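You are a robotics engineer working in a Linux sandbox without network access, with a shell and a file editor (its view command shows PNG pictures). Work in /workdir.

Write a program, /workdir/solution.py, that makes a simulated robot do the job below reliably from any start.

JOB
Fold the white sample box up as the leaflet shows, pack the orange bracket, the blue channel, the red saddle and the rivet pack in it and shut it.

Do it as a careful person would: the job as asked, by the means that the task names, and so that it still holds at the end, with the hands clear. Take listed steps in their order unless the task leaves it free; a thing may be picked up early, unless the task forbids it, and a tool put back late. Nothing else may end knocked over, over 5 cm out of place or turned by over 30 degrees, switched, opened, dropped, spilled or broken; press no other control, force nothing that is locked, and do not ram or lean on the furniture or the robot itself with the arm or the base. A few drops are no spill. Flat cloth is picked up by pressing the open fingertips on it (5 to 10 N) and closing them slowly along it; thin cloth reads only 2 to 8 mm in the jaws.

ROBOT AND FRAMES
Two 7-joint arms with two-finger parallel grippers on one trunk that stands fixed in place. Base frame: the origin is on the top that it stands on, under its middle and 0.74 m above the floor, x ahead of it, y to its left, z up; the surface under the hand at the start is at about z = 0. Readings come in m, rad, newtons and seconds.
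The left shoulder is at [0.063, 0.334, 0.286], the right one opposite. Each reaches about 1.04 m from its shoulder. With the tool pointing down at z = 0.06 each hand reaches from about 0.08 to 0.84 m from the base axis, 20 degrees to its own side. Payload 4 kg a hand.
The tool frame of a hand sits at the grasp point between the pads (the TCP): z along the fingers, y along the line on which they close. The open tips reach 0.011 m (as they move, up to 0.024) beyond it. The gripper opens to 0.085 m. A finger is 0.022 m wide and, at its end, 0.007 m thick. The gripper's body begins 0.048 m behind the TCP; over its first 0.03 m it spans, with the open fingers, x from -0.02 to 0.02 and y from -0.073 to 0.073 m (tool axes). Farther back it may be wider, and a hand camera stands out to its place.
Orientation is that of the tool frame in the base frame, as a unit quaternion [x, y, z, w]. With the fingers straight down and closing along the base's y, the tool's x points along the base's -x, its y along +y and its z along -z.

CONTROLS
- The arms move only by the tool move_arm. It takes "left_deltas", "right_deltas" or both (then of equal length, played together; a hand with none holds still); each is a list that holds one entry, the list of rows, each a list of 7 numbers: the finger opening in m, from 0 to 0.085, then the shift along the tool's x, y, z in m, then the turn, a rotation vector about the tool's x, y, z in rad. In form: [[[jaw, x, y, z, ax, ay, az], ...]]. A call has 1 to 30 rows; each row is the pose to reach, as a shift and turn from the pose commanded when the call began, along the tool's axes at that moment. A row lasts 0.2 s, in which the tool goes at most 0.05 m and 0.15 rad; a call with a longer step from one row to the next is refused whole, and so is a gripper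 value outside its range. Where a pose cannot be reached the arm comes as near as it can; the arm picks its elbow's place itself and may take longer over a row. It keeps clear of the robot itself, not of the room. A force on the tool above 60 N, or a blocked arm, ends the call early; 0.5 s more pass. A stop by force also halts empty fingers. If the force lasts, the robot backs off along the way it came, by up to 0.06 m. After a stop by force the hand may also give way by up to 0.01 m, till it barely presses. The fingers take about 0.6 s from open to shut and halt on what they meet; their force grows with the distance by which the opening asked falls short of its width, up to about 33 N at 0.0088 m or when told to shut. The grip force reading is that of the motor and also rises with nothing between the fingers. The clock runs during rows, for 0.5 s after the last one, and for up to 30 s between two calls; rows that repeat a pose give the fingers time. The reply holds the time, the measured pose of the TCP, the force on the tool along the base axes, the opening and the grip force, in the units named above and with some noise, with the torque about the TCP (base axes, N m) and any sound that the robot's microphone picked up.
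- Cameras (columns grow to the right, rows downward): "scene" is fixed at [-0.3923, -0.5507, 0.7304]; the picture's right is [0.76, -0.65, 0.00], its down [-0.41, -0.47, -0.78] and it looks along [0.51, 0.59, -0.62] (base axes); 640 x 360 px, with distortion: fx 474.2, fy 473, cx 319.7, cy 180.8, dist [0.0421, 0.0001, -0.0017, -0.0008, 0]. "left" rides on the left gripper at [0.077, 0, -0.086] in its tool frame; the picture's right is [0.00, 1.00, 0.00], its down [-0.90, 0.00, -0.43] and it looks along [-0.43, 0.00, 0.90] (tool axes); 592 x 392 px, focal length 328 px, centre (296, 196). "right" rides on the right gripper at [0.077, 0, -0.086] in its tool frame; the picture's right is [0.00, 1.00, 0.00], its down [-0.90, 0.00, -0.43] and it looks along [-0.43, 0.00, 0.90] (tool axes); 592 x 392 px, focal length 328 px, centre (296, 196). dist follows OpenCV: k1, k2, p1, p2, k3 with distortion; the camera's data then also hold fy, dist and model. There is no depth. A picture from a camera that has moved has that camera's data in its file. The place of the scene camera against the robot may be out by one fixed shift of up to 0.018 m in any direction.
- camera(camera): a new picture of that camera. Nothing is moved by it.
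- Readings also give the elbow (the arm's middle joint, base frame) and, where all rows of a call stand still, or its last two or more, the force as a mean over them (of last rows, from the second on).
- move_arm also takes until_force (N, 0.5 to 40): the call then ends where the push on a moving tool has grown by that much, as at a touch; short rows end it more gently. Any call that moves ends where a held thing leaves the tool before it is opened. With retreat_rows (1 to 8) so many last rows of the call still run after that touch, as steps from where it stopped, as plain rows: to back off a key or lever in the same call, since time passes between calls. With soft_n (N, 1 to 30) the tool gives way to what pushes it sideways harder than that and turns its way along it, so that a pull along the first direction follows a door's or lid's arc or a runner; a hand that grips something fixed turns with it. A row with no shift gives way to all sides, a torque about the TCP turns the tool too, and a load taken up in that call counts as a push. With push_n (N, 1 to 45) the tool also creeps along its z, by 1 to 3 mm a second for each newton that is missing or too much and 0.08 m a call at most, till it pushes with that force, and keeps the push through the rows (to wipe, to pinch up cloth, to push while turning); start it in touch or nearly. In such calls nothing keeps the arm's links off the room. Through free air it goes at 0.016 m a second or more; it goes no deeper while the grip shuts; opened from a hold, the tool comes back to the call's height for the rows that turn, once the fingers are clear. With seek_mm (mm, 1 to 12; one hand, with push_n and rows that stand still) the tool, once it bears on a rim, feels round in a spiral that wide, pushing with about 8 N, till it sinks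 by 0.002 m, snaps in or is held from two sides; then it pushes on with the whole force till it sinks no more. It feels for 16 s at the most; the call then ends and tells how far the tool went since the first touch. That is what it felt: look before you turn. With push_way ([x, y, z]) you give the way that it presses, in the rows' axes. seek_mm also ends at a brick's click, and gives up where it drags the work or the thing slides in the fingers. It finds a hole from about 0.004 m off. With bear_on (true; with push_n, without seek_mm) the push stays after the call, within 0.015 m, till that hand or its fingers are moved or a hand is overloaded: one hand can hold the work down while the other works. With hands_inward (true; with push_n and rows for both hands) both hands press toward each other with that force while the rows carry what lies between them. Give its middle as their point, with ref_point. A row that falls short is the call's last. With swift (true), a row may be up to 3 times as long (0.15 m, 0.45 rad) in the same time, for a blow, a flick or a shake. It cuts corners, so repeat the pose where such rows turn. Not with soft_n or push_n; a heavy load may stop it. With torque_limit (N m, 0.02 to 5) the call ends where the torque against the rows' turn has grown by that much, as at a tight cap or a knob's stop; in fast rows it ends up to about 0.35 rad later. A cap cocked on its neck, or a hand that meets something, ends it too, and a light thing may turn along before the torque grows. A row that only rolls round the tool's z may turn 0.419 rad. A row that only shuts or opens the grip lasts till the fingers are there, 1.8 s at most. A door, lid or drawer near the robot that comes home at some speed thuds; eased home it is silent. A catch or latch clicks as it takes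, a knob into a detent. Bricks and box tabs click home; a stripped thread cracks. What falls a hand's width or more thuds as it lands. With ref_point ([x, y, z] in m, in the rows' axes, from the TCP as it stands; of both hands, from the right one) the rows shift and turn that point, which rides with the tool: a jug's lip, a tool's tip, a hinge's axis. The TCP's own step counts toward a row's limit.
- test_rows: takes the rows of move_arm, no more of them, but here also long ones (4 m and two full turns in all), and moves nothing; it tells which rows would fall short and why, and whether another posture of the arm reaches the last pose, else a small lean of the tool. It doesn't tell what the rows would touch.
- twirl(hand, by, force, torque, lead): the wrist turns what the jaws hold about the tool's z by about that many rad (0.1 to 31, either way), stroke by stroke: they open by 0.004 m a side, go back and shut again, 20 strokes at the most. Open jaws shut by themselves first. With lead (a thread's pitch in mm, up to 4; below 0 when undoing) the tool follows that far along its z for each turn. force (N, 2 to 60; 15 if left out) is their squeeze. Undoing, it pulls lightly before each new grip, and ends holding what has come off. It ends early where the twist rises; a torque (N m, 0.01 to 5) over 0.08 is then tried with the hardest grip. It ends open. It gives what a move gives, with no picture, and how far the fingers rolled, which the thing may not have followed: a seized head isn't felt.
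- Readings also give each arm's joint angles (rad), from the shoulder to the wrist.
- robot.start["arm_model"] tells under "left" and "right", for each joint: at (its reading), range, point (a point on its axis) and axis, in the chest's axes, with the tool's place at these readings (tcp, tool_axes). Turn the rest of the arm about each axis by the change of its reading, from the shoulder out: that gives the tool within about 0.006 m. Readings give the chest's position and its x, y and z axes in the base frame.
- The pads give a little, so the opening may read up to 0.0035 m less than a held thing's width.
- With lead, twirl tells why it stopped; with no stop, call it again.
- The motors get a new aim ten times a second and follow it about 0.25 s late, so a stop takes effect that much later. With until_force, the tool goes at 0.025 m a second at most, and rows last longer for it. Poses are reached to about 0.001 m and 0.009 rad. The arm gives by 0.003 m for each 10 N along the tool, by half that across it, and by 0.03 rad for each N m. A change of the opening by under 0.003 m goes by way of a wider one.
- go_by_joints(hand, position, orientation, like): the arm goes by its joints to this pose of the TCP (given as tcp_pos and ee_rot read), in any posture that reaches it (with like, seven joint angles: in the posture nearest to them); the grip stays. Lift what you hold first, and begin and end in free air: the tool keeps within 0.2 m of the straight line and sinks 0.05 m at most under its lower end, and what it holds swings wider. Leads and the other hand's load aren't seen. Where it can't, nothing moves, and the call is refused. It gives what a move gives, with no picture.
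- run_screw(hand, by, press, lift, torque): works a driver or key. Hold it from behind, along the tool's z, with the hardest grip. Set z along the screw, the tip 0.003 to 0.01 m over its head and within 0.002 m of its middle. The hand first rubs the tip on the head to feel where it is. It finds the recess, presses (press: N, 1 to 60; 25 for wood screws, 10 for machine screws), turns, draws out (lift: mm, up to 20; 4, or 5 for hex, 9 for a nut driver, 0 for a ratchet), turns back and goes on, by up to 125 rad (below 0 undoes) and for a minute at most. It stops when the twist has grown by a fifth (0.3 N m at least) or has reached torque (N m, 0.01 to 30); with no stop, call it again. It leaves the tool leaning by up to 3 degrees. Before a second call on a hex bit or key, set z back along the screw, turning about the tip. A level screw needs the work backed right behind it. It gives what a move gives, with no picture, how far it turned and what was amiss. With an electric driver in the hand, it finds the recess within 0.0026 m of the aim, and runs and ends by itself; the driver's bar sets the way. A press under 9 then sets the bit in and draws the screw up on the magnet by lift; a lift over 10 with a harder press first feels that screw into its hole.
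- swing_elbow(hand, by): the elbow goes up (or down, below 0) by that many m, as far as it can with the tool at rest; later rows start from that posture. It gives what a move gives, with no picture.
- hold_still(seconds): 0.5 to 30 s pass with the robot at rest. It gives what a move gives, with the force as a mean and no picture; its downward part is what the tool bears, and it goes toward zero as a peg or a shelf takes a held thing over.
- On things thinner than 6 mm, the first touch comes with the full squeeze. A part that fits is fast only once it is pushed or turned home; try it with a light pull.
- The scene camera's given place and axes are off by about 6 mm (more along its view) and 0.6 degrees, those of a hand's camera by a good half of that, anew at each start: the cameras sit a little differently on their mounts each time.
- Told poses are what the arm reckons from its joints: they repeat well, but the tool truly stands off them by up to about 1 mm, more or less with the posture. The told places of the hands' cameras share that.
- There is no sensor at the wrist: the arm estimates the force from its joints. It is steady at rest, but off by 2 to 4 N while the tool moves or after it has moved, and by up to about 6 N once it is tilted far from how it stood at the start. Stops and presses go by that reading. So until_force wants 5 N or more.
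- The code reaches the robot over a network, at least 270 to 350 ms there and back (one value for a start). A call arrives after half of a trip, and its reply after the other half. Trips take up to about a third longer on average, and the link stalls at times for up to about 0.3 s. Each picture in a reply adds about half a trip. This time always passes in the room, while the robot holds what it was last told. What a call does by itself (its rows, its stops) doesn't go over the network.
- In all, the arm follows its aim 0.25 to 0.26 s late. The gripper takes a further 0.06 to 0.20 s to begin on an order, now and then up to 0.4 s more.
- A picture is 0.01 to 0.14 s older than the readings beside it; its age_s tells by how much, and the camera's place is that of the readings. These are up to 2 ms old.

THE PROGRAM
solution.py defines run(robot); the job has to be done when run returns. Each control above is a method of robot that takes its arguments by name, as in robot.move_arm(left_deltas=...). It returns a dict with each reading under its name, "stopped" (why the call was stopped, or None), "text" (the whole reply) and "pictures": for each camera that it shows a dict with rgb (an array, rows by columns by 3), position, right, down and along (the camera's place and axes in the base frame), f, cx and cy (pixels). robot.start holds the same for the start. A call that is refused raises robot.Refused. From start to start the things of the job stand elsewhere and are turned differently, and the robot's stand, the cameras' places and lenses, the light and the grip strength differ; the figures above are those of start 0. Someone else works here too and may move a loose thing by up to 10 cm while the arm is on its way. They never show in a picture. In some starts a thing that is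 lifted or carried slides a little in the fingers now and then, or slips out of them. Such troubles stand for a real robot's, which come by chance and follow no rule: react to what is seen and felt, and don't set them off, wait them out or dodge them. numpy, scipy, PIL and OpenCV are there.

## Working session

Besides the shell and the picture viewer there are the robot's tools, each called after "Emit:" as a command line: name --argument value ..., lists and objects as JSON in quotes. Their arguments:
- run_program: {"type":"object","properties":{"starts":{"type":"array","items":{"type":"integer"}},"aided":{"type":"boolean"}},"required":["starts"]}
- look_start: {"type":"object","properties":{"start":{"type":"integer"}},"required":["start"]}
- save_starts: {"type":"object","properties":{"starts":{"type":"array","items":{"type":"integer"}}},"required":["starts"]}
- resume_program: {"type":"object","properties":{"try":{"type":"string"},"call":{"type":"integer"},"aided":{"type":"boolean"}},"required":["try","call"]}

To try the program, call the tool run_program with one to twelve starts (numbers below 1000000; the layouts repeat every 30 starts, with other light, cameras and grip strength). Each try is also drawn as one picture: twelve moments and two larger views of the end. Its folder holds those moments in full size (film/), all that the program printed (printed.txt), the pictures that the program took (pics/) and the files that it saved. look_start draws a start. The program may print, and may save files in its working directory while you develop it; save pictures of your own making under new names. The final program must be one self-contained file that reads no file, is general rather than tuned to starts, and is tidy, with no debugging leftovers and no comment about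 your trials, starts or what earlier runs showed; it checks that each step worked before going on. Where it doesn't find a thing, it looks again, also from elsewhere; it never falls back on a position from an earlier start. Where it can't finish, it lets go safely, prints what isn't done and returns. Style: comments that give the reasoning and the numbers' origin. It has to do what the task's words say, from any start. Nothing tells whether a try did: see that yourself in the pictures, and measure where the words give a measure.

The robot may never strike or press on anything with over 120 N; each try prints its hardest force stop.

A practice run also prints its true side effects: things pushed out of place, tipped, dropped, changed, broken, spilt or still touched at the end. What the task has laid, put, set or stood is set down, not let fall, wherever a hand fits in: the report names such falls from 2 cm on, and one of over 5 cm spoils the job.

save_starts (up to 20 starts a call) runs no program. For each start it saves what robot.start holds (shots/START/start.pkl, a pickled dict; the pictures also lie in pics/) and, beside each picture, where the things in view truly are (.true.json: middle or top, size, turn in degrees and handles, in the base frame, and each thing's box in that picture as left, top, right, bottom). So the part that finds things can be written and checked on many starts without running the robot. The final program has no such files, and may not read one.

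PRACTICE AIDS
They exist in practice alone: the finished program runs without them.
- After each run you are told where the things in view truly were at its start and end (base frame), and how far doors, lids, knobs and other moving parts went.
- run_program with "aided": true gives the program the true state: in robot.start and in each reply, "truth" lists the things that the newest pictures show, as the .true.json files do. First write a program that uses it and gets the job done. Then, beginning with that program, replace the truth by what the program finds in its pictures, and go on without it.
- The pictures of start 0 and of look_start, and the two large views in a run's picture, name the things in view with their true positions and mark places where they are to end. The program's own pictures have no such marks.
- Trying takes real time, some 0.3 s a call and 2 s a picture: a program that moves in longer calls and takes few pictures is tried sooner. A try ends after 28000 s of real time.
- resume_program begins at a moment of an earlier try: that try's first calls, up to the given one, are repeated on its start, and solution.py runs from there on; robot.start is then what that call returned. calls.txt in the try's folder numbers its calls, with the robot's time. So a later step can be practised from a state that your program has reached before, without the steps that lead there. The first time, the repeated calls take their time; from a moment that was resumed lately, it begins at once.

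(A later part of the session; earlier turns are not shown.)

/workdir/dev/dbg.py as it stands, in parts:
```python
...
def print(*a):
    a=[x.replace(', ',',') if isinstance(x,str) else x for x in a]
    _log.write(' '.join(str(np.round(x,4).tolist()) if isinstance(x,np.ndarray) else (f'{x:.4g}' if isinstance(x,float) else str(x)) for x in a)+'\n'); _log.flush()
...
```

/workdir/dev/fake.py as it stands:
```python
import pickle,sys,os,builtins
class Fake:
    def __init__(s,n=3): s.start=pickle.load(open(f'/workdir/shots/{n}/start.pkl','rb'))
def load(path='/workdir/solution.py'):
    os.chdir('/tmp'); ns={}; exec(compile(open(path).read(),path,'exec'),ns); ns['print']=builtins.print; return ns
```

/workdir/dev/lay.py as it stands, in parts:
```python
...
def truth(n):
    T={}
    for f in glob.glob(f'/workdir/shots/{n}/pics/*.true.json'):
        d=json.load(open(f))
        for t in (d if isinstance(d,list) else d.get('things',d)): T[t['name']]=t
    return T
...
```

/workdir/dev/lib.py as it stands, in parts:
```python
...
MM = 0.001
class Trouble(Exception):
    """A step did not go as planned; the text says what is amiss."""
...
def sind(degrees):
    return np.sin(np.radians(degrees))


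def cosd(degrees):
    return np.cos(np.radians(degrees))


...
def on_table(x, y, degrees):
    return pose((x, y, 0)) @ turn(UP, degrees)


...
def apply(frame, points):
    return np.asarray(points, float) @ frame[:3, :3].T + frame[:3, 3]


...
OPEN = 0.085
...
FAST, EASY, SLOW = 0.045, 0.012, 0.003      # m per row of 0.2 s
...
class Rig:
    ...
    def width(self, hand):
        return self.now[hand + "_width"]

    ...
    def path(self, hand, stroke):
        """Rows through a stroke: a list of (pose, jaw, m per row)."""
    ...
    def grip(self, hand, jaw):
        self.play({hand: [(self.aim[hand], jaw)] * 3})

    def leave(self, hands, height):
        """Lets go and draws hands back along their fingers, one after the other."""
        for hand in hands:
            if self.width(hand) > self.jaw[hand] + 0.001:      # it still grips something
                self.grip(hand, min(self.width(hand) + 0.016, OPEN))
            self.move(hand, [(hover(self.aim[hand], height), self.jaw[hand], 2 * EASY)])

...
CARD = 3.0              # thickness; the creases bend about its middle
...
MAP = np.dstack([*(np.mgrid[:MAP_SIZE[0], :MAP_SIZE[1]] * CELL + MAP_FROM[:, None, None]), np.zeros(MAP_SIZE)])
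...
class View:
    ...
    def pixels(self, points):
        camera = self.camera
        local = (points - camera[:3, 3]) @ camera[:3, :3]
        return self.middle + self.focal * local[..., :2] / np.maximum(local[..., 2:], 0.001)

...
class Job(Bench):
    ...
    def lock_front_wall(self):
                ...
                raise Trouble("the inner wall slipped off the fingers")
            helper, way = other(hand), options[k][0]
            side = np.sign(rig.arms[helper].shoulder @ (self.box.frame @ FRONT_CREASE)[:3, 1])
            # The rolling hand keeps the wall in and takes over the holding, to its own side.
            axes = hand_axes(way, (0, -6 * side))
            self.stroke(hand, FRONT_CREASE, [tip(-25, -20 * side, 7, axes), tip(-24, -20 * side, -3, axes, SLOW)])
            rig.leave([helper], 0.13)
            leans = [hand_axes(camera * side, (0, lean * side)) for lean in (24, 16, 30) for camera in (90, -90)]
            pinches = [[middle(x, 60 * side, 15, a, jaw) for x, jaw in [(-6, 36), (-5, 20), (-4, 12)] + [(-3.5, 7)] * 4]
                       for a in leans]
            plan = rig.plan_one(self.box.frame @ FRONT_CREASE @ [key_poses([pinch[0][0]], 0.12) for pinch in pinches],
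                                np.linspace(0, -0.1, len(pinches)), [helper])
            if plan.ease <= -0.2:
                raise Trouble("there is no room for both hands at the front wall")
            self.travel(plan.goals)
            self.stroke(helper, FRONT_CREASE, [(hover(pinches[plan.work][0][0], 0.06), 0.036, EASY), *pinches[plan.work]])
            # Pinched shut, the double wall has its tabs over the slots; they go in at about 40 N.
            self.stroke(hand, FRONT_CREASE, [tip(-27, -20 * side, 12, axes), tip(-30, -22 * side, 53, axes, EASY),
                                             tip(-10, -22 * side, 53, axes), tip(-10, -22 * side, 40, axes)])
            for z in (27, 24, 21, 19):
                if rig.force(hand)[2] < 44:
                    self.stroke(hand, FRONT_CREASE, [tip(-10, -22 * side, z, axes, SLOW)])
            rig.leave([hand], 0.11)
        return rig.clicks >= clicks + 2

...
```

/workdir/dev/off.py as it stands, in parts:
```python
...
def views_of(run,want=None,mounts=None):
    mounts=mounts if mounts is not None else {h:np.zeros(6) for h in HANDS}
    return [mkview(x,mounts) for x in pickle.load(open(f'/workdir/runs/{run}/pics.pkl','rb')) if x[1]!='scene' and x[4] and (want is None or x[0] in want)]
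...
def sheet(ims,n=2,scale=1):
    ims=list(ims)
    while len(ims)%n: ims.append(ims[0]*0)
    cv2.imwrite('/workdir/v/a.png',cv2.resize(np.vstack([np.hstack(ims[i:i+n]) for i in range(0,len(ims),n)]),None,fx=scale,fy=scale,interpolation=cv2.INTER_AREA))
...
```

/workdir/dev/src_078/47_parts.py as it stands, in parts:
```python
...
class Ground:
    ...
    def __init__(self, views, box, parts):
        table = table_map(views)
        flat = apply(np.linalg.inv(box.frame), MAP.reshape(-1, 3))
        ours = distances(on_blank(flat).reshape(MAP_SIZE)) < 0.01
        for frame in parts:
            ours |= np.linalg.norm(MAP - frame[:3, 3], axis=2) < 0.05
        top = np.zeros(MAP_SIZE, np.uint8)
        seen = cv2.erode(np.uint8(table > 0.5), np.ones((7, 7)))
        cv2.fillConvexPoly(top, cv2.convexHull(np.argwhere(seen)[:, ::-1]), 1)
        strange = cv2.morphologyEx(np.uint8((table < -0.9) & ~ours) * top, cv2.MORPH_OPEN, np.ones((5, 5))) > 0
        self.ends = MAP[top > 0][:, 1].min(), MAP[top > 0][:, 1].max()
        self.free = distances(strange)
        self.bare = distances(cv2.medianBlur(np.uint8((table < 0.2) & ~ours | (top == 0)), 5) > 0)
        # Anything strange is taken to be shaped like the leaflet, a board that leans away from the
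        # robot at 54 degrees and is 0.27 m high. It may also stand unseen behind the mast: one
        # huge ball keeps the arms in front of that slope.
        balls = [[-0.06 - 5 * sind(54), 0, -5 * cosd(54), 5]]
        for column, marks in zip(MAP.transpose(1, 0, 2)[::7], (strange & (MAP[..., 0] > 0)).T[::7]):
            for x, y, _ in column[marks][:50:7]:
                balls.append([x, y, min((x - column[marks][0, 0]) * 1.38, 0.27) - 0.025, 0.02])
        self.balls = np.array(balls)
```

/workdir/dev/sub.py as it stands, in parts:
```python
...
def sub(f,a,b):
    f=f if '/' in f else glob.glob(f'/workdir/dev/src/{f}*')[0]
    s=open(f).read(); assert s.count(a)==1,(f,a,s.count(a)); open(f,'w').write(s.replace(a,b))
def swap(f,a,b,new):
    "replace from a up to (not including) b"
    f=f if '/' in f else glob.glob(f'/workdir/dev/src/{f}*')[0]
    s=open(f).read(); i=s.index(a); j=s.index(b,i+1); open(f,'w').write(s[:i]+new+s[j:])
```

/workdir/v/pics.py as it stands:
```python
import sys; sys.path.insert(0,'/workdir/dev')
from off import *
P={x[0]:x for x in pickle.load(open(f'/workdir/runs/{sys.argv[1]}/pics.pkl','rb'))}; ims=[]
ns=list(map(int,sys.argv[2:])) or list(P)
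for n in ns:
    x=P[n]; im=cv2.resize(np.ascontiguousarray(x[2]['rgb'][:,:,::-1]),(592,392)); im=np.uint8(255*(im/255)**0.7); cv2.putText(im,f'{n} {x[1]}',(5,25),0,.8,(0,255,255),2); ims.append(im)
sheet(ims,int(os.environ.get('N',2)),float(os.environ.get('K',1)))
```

View /workdir/runs/078_start45/film.png

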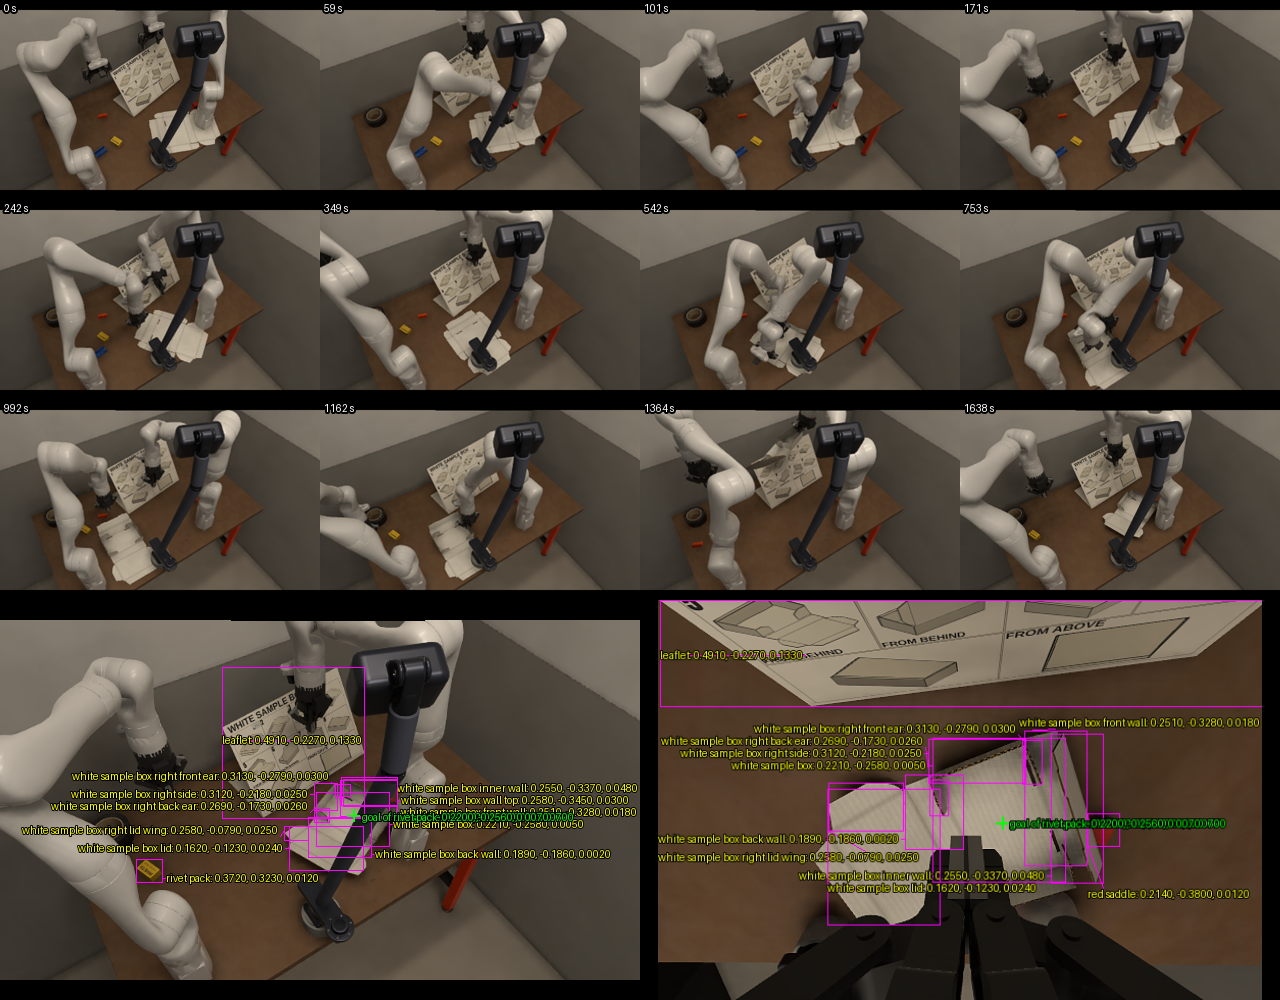

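```bash
cd /workdir && cat > v/lock9.py <<'E'
import pickle,numpy as np,glob,sys
from scipy.spatial.transform import Rotation as R
np.set_printoptions(precision=1,suppress=True,linewidth=200)
for d in sorted(glob.glob('runs/'+sys.argv[1]+'*')):
    C=pickle.load(open(d+'/calls.pkl','rb'))
    for i,(n,name,kw,r) in enumerate(C):
        for h in('left','right'):
            rows=kw.get(h+'_deltas')
            if rows and abs(rows[0][-1][0]-0.007)<1e-6 and len(rows[0])>8 and rows[0][0][0]!=rows[0][-1][0]:
                o='right' if h=='left' else 'left'
                j=i-1
                while C[j][1]=='go_by_joints' or len([k for k in C[j][2] if 'delta' in k])==2: j-=1
                # j = helper leaves ; j-1 takeover ; find press
                k=j-1
                while o+'_deltas' in C[k][2]: k-=1
                p=C[k][3]; z=R.from_quat(p[h+'_ee_rot']).as_matrix()[:,2]
                print(d[5:],n,h[0],'lean %.0f'%np.degrees(np.arccos(-z[2])),'F0',C[k-2][3][h+'_ft_force'][2],'F',p[h+'_ft_force'][2],'slide',(np.array(C[j-1][3][h+'_tcp_pos'])-p[h+'_tcp_pos'])[:2]*1000,'rollF',C[j-2][3][o+'_ft_force'],'holdF',C[j-1][3][o+'_ft_force'][2],'pinch w',r[h+'_width'],r[h+'_grip_force'],r[h+'_ft_force'][0],'w2',C[i+1][3][h+'_width'], 'q',np.array(p[h+'_joint angles']))
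E
python3 v/lock9.py 078; python3 v/pics.py 078_start45 431 432 449 450
```

```text
078_start30 316 l lean 38 F0 -1.6 F 23.3 slide [ 1.6 -0.5] rollF [-2.9, -0.9, 2.3] holdF 14.2 pinch w 0.0116 15.9 2.5 w2 0.0096 q [ 1.6  0.9  0.   1.8  0.5  1.  -0.2]
078_start32 384 l lean 38 F0 -0.9 F 25.6 slide [ 2.2 -0.4] rollF [-3.6, -1.4, 2.0] holdF 14.5 pinch w 0.0115 15.9 4.2 w2 0.0092 q [ 1.6  0.9  0.   1.9  0.5  1.  -0.1]
078_start34 241 r lean 38 F0 -2.8 F 23.8 slide [2.2 0.7] rollF [-4.9, -0.1, 0.6] holdF 12.4 pinch w 0.0108 19.6 6.8 w2 0.0092 q [ 1.7  0.9  0.   1.7  0.5  1.1 -0.1]
078_start37 213 r lean 38 F0 -3.0 F 21.7 slide [2.3 0.9] rollF [-3.0, -1.8, 1.0] holdF 12.9 pinch w 0.0144 15.5 2.2 w2 0.0099 q [ 1.7  0.9  0.   1.7  0.5  1.1 -0.1]
078_start38 338 r lean 38 F0 1.1 F 25.7 slide [2.4 0.4] rollF [-3.7, 0.9, 2.0] holdF 14.1 pinch w 0.0108 17.9 5.9 w2 0.0092 q [ 1.7  0.9  0.   1.7  0.5  1.1 -0.1]
078_start40 377 r lean 38 F0 1.6 F 26.7 slide [1.8 0.7] rollF [-3.8, 1.3, 3.7] holdF 16.0 pinch w 0.012 15.8 5.2 w2 0.0096 q [ 1.7  0.9  0.   1.7  0.5  1.1 -0.1]
078_start41 360 l lean 38 F0 -3.0 F 23.3 slide [ 0.8 -0.3] rollF [-2.6, 0.7, 2.5] holdF 15.0 pinch w 0.012 16.5 2.8 w2 0.0096 q [ 1.6  0.8  0.1  2.   0.6  0.9 -0.2]
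078_start45 440 r lean 39 F0 -2.0 F 17.5 slide [4.6 2.7] rollF [-4.2, 2.0, 4.1] holdF 16.1 pinch w 0.0032 10.8 4.4 w2 0.0032 q [ 1.4  0.8 -0.1  2.2  2.2  0.6  0.7]
078_start46 237 r lean 39 F0 0.1 F 25.3 slide [2.2 0.4] rollF [-2.6, -0.1, 4.4] holdF 15.7 pinch w 0.0125 16.6 3.9 w2 0.0099 q [ 1.7  0.9  0.   1.7  0.5  1.1 -0.1]
078_start51 451 r lean 30 F0 -1.6 F 25.2 slide [2.3 0.8] rollF [-5.5, 0.5, 2.3] holdF 16.4 pinch w 0.012 19.5 1.1 w2 0.0092 q [ 1.6  0.9  0.   1.7  0.4  1.  -0. ]
078_start58 253 r lean 39 F0 -1.6 F 23.7 slide [2.5 0.7] rollF [-3.4, 1.5, 2.1] holdF 14.7 pinch w 0.0113 16.7 5.4 w2 0.0093 q [ 1.7  0.9  0.   1.7  0.5  1.1 -0.1]
```

View /workdir/v/a.png

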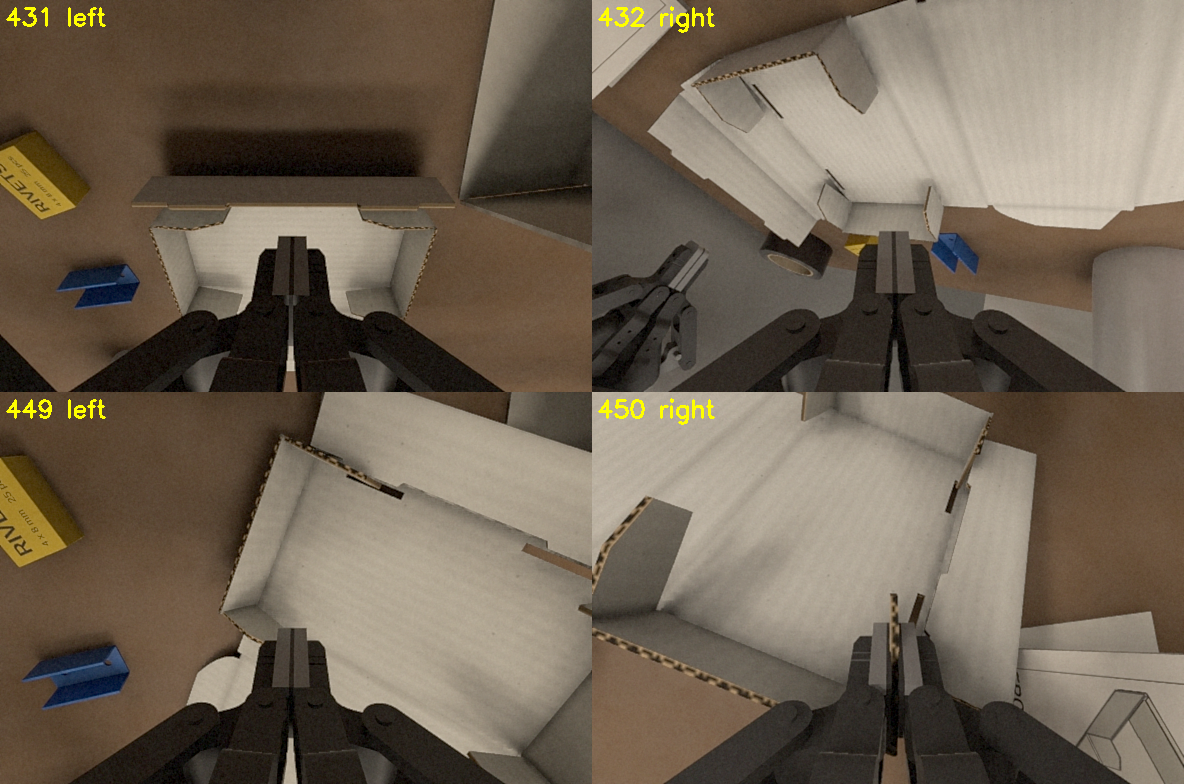

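```bash
cd /workdir && cat > v/leaf9.py <<'E'
import pickle,numpy as np,glob,sys
for d in sorted(glob.glob('runs/'+sys.argv[1]+'*')):
    P=pickle.load(open(d+'/pics.pkl','rb')); last=None; out=[]
    for x in P:
        for t in x[3] or []:
            if t['name']=='leaflet':
                c=(*t['centre'][:2],t['yaw'])
                if last is None: out.append(f'{c}')
                elif c!=last[1]: out.append(f'{last[0]}-{x[0]}:{c}')
                last=(x[0],c)
    print(d[5:],*out)
E
python3 v/leaf9.py 078; grep -E "^#(5|6|7|8)[0-9] |^[A-Z]" runs/078_start41/log.txt | head -14 | cut -c1-70
```

```text
078_start30 (0.485, -0.218, -98.0) 340-481:(0.488, -0.219, -99.0)
078_start32 (0.497, 0.099, -93.0) 85-89:(0.499, 0.098, -92.0) 466-475:(0.501, 0.097, -92.0)
078_start34 (-0.189, -0.019, 93.0)
078_start37
078_start38 (0.481, -0.141, -101.0) 407-416:(0.489, -0.142, -103.0)
078_start40 (0.506, -0.095, -87.0) 72-76:(0.507, -0.094, -87.0)
078_start41 (0.497, -0.08, -93.0) 334-383:(0.501, -0.08, -94.0) 431-440:(0.511, -0.081, -95.0)
078_start42
078_start45 (0.452, -0.193, -76.0) 209-339:(0.471, -0.189, -81.0) 415-484:(0.491, -0.227, -82.0)
078_start46 (-0.201, 0.074, 90.0)
078_start51 (-0.222, -0.004, 90.0)
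078_start58 (-0.202, -0.013, 84.0)
SURVEY
#53 t166 blu 244,293,65 e[1,3] -0 
#58 t183 riv 195,219,-7 e[1,1] 1 
#67 t202 riv 341,228,-7 e[2,1] 1 
#72 t214 box 139,-22,8 s0.97 e-0.1+0.2-0.0
#77 t226 box 143,-35,40 s0.98 e+0.7-0.5+0.1
#81 t239 box 142,-34,40 s0.97 e+0.6+0.2+0.0
#86 t251 box 149,-41,74 s0.95 e+1.0-0.4+0.2
SIDES
Broke off a try: stopped in row 27 (left hand): the force on the tool 
EARS
FRONT
ROLL
Broke off a try: the inner wall slipped off the fingers
```

```bash
cd /workdir && f(){ awk -v a=$2 -v b=$3 '/^[A-Z]+$/{s=$0} /^#/{n=substr($1,2)+0} n>=a&&n<=b{print s, $0}' runs/078_start$1/log.txt | cut -c1-110; }; f 38 400 420; echo; f 41 425 445; echo; f 32 460 476; python3 - <<'E'
import pickle,numpy as np
for s,a,b in ((38,405,416),(41,430,440)):
  for n,name,kw,r in pickle.load(open(f'runs/078_start{s}/calls.pkl','rb')):
    if a<=n<=b: print(n,name[:4],[k[0] for k in kw if 'delta' in k] or kw.get('hand'),'L',np.round(r['left_tcp_pos'],3),'R',np.round(r['right_tcp_pos'],3))
E
python3 v/pics.py 078_start41 431 432 440 441
```

```text
WINGS #403 t1220 box 229,-61,90 s0.99 tilt45 e+0.9+0.7-0.3 RW=92/91
WINGS    plan l ease 0.60 w4 h10
WINGS #407 t1237 box 229,-60,90 s0.91 tilt44 e+1.0+0.9-0.3
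WINGS    press r 0.0135 [-1.6, -8.3, 27.6]
WINGS #417 t1266 box 232,-62,91 s0.89 tilt44 e+1.1-0.2-0.4 FL=43/50
WINGS #420 t1274 box 232,-62,91 s0.80 tilt44 e+1.2+0.8-0.1

WINGS #426 t1236 box 229,-60,90 s0.96 tilt45 e-0.0+0.3-0.3 RW=90/90
WINGS    plan l ease 0.51 w4 h10
WINGS #431 t1257 box 229,-60,90 s0.91 tilt44 e+0.2-0.2-0.2 BW=44/44
WINGS    press r 0.0135 [-0.9, -5.5, 29.1]
WINGS #441 t1286 box 234,-62,92 s0.92 tilt44 e+1.2-1.3+0.2 FL=45/51
WINGS #444 t1294 box 233,-62,92 s0.84 tilt45 e+1.8-0.4+0.0

WINGS #461 t1288 box 210,-60,90 s0.96 tilt45 e+0.8-0.2-0.1 RW=92/91
WINGS    plan l ease 0.56 w4 h10
WINGS #466 t1303 box 210,-60,91 s0.91 tilt44 e+0.5-0.2+0.1
WINGS #476 t1332 box 214,-62,92 s0.89 tilt44 e+0.5-1.2+0.7 FL=44/50
405 go_b right L [0.265 0.193 0.17 ] R [0.386 0.042 0.17 ]
408 move ['r'] L [0.265 0.193 0.17 ] R [0.288 0.084 0.028]
409 move ['r'] L [0.264 0.193 0.17 ] R [0.288 0.084 0.028]
410 move ['l'] L [0.233 0.186 0.024] R [0.288 0.084 0.028]
411 move ['l'] L [0.234 0.195 0.043] R [0.288 0.084 0.028]
412 move ['l'] L [0.233 0.156 0.051] R [0.288 0.084 0.028]
413 move ['l'] L [0.233 0.175 0.041] R [0.288 0.084 0.028]
414 move ['l'] L [0.26  0.176 0.17 ] R [0.288 0.084 0.028]
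415 move ['r'] L [0.26  0.176 0.17 ] R [0.4   0.036 0.17 ]
432 move ['r'] L [0.263 0.194 0.17 ] R [0.288 0.084 0.028]
433 move ['r'] L [0.263 0.194 0.17 ] R [0.288 0.084 0.028]
434 move ['l'] L [0.233 0.187 0.025] R [0.288 0.084 0.028]
435 move ['l'] L [0.232 0.195 0.044] R [0.288 0.083 0.028]
436 move ['l'] L [0.232 0.155 0.051] R [0.288 0.083 0.028]
437 move ['l'] L [0.233 0.175 0.041] R [0.288 0.084 0.028]
438 move ['l'] L [0.26  0.175 0.17 ] R [0.288 0.084 0.028]
439 move ['r'] L [0.26  0.175 0.17 ] R [0.4   0.037 0.171]Traceback (most recent call last):
  File "/workdir/v/pics.py", line 6, in <module>
    x=P[n]; im=cv2.resize(np.ascontiguousarray(x[2]['rgb'][:,:,::-1]),(592,392)); im=np.uint8(255*(im/255)**0.7); cv2.putText(im,f'{n} {x[1]}',(5,25),0,.8,(0,255,255),2); ims.append(im)
      ~^^^
KeyError: 432
```

View /workdir/v/a.png

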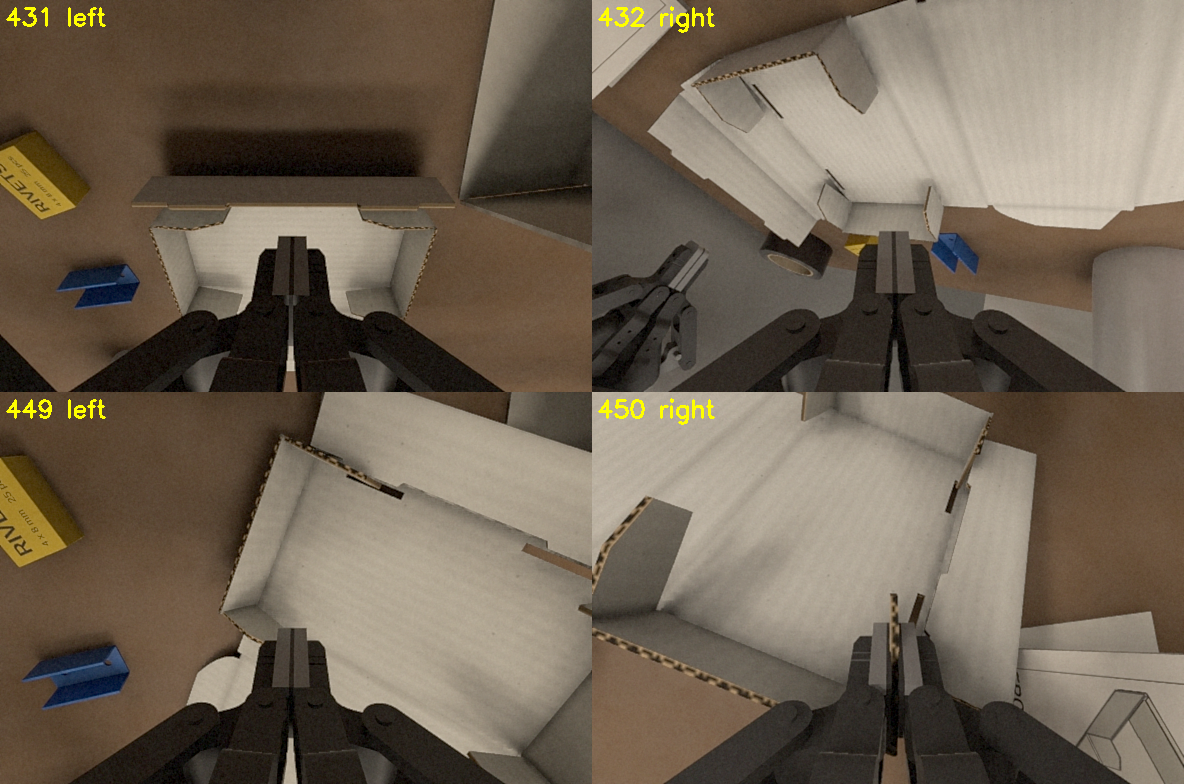

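```bash
cd /workdir && cat dev/off.py; python3 - <<'E'
import sys; sys.path.insert(0,'dev')
from lay import truth
for n in (8,11,15): print(truth(n)['leaflet'])
E
python3 v/pics.py 078_start41 430 431 440 441
```

```text
# offline helpers
import sys,pickle,glob,json,time,os
sys.path.insert(0,'/workdir/dev')
src=''.join(open(f).read() for f in sorted(glob.glob('/workdir/dev/src/*.py'))); open('/workdir/dev/lib.py','w').write(src)
from lib import *
from fake import Fake
TN={n:'white sample box '+n.replace('flap','lid flap').replace(' wing',' lid wing') for n in PANELS if n!='base' and 'tab' not in n}
BP=json.load(open('/workdir/dev/boxposes.json'))
def mkview(x,mounts,g=Rig(Fake(3))):
    g.now=x[4]; h=x[1]
    balls=np.vstack([MAST_BALLS,g.arms[other(h)].balls(g.joints(other(h))),g.arms[h].balls(g.joints(h))[len(HAND_BALLS):]]+[a.foot for a in g.arms.values()])
    v=View(h,x[2],mounts,g.tool(h),g.width(h),balls); v.rgb=x[2]['rgb']; v.truth={t['name']:t for t in x[3] or []}; v.n=x[0]; return v
def views_of(run,want=None,mounts=None):
    mounts=mounts if mounts is not None else {h:np.zeros(6) for h in HANDS}
    return [mkview(x,mounts) for x in pickle.load(open(f'/workdir/runs/{run}/pics.pkl','rb')) if x[1]!='scene' and x[4] and (want is None or x[0] in want)]
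def draw(v,box=None,k=2):
    im=cv2.resize((v.rgb[:,:,::-1]*(0.55+0.45*v.clear[...,None])).astype(np.uint8),None,fx=k,fy=k,interpolation=cv2.INTER_CUBIC)
    if box:
        r=rims(v,box); p=r.pixels; off=(contrast(v,r,np.linspace(-1.5,1.5,4)).max(1)<FAINT)*(1+r.bright)
        for q,o in zip(p,off): cv2.circle(im,tuple(int(t) for t in (q+.5)*k),1,[(0,255,0),(255,100,0),(0,0,255)][o],-1)
    cv2.putText(im,str(v.n),(5,25),0,.8,(0,255,255),2); return im
def sheet(ims,n=2,scale=1):
    ims=list(ims)
    while len(ims)%n: ims.append(ims[0]*0)
    cv2.imwrite('/workdir/v/a.png',cv2.resize(np.vstack([np.hstack(ims[i:i+n]) for i in range(0,len(ims),n)]),None,fx=scale,fy=scale,interpolation=cv2.INTER_AREA))
def xyh(F): return [round(float(v),1) for v in (F[0,3]*1000,F[1,3]*1000,heading(F))]
{'name': 'leaflet', 'centre': [0.481, -0.141, 0.133], 'size': [0.42, 0.193, 0.265], 'yaw': -101.0, 'tilt': 0, 'foot_top_z': [0.0, 0.265], 'box': [0, 37, 289, 392]}
{'name': 'leaflet', 'centre': [0.497, -0.08, 0.133], 'size': [0.42, 0.193, 0.265], 'yaw': -93.0, 'tilt': 0, 'foot_top_z': [0.0, 0.265], 'box': [0, 150, 39, 262]}
{'name': 'leaflet', 'centre': [0.452, -0.193, 0.133], 'size': [0.42, 0.193, 0.265], 'yaw': -76.0, 'tilt': 0, 'foot_top_z': [0.0, 0.265], 'box': [0, 0, 187, 226]}
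```

View /workdir/v/a.png

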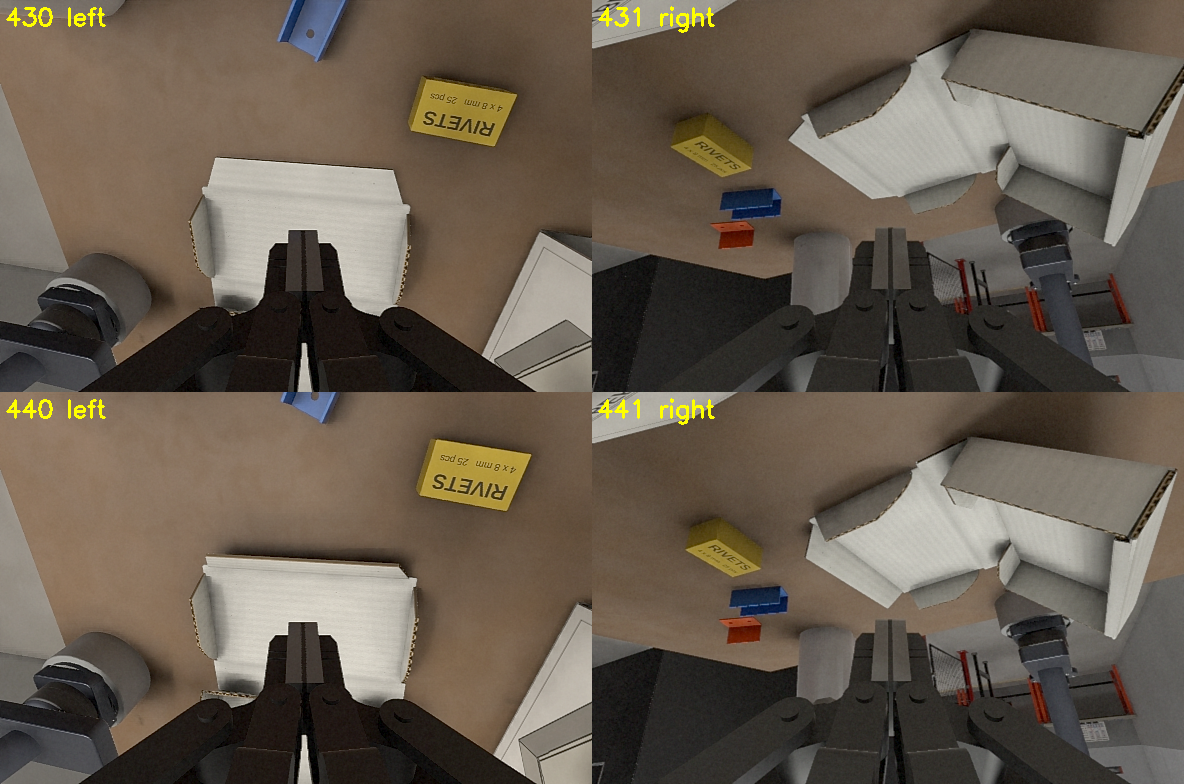

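```bash
cd /workdir && cat > v/leaf10.py <<'E'
import sys; sys.path.insert(0,'/workdir/dev')
from off import *
ims=[]
for run in ('078_start41','078_start45'):
  for v in views_of(run,(4,5,9)):
    t=v.truth.get('leaflet')
    if not t: continue
    F=on_table(*t['centre'][:2],t['yaw']+90); im=np.ascontiguousarray(v.rgb[:,:,::-1])
    for d,col in ((0.193,(0,0,255)),(0.135,(0,255,0)),(0.12,(255,0,0))):
        p=v.pixels(apply(F,[(-.0965,-.21,0),(-.0965,.21,0),(-.0965+d,.21,.265),(-.0965+d,-.21,.265)]))
        cv2.polylines(im,[np.int32(p)],True,col,1)
    ims.append(im)
sheet(ims[:4])
E
python3 v/leaf10.py
```

```text
(no output)
```

View /workdir/v/a.png

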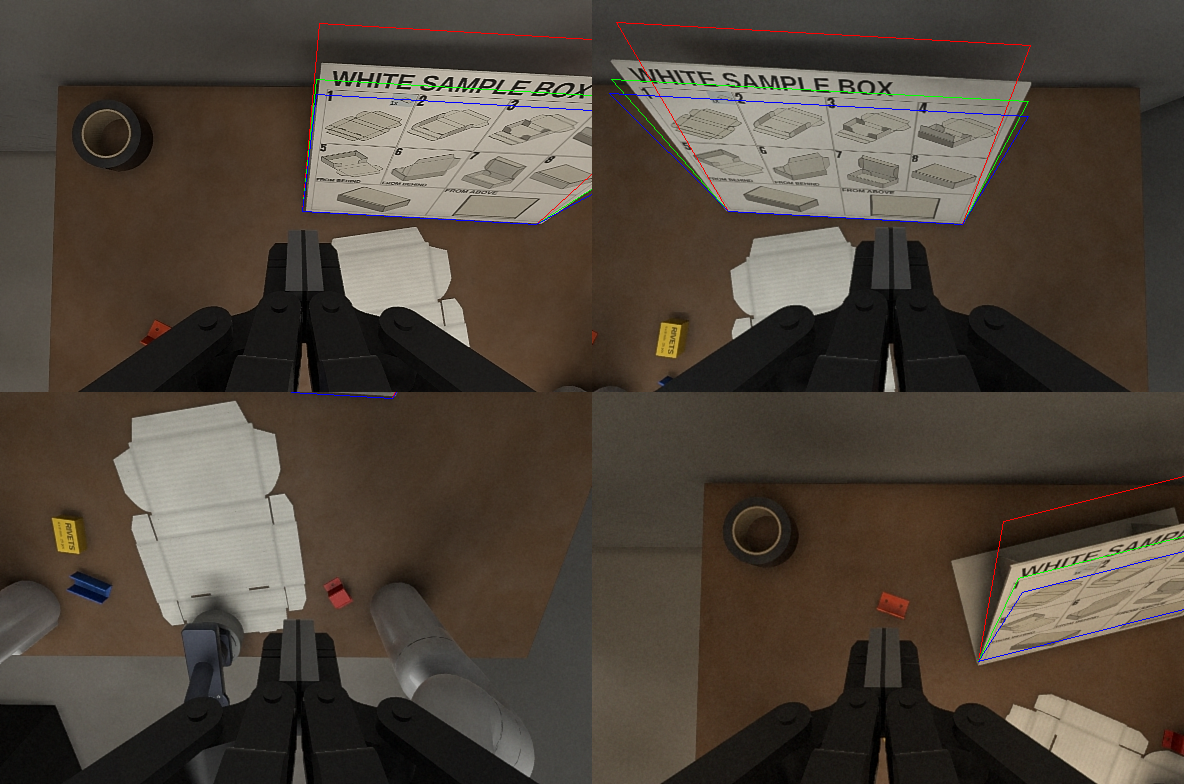

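```bash
cd /workdir && cat dev/sub.py dev/fake.py && python3 - <<'E'
import sys; sys.path.insert(0,'dev')
from sub import *
swap('47','        # Anything strange is taken','        self.balls = np.array(balls)','''        # Anything strange is taken to be shaped like the leaflet, a board that leans away from the
        # robot at 60 degrees and is 0.27 m high. It may also stand unseen behind the mast: one
        # huge ball keeps the arms in front of that slope.
        balls = [[-0.07 - 5 * sind(60), 0, -5 * cosd(60), 5]]
        for column, marks in zip(MAP.transpose(1, 0, 2)[::7], (strange & (MAP[..., 0] > 0)).T[::7]):
            for x, y, _ in column[marks][:45:5]:
                balls.append([x, y, (x - column[marks][0, 0]) * sind(60) / cosd(60) - 0.045, 0.03])
''')
sub('30','''            if self.width(hand) > self.jaw[hand] + 0.001:      # it still grips something
                self.grip(hand, min(self.width(hand) + 0.016, OPEN))''','''            if abs(self.width(hand) - self.jaw[hand]) > 0.001:      # something keeps the fingers from their place
                self.grip(hand, min(max(self.width(hand), self.jaw[hand]) + 0.016, OPEN))''')
sub('60','''[(-6, 36), (-5, 20), (-4, 12)] + [(-3.5, 7)] * 4]''','''[(-1, 46), (-3, 32), (-5, 20), (-4, 12)] + [(-3.5, 7)] * 4]''')
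sub('60','''0.06), 0.036, EASY), *pinches[plan.work]])
''','''0.06), 0.046, EASY), *pinches[plan.work]])
            if rig.width(helper) < 2.8 * CARD * MM:
                raise Trouble("the fingers have missed the double wall")
''')
E
tail -12 dev/src/47_parts.py; python3 - <<'E'
import pickle,glob,numpy as np
# how often does width fall short of jaw by > 1 mm
for d in sorted(glob.glob('/workdir/runs/078*')):
    out=[]
    for n,name,kw,r in pickle.load(open(d+'/calls.pkl','rb')):
        for h in('left','right'):
            rows=kw.get(h+'_deltas')
            if rows and r[h+'_width']<rows[0][-1][0]-0.0008: out.append((n,round(rows[0][-1][0],4),r[h+'_width']))
    print(d[-11:],out)
E
```

```text
import glob
def sub(f,a,b):
    f=f if '/' in f else glob.glob(f'/workdir/dev/src/{f}*')[0]
    s=open(f).read(); assert s.count(a)==1,(f,a,s.count(a)); open(f,'w').write(s.replace(a,b))
def swap(f,a,b,new):
    "replace from a up to (not including) b"
    f=f if '/' in f else glob.glob(f'/workdir/dev/src/{f}*')[0]
    s=open(f).read(); i=s.index(a); j=s.index(b,i+1); open(f,'w').write(s[:i]+new+s[j:])
import pickle,sys,os,builtins
class Fake:
    def __init__(s,n=3): s.start=pickle.load(open(f'/workdir/shots/{n}/start.pkl','rb'))
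def load(path='/workdir/solution.py'):
    os.chdir('/tmp'); ns={}; exec(compile(open(path).read(),path,'exec'),ns); ns['print']=builtins.print; return ns
        self.free = distances(strange)
        self.bare = distances(cv2.medianBlur(np.uint8((table < 0.2) & ~ours | (top == 0)), 5) > 0)
        # Anything strange is taken to be shaped like the leaflet, a board that leans away from the
        # robot at 60 degrees and is 0.27 m high. It may also stand unseen behind the mast: one
        # huge ball keeps the arms in front of that slope.
        balls = [[-0.07 - 5 * sind(60), 0, -5 * cosd(60), 5]]
        for column, marks in zip(MAP.transpose(1, 0, 2)[::7], (strange & (MAP[..., 0] > 0)).T[::7]):
            for x, y, _ in column[marks][:45:5]:
                balls.append([x, y, (x - column[marks][0, 0]) * sind(60) / cosd(60) - 0.045, 0.03])
        self.balls = np.array(balls)


078_start30 []
078_start32 []
078_start34 []
078_start37 []
078_start38 []
078_start40 []
078_start41 []
078_start42 []
078_start45 [(440, 0.007, 0.0032), (448, 0.007, 0.0029)]
078_start46 []
078_start51 []
078_start58 []
```

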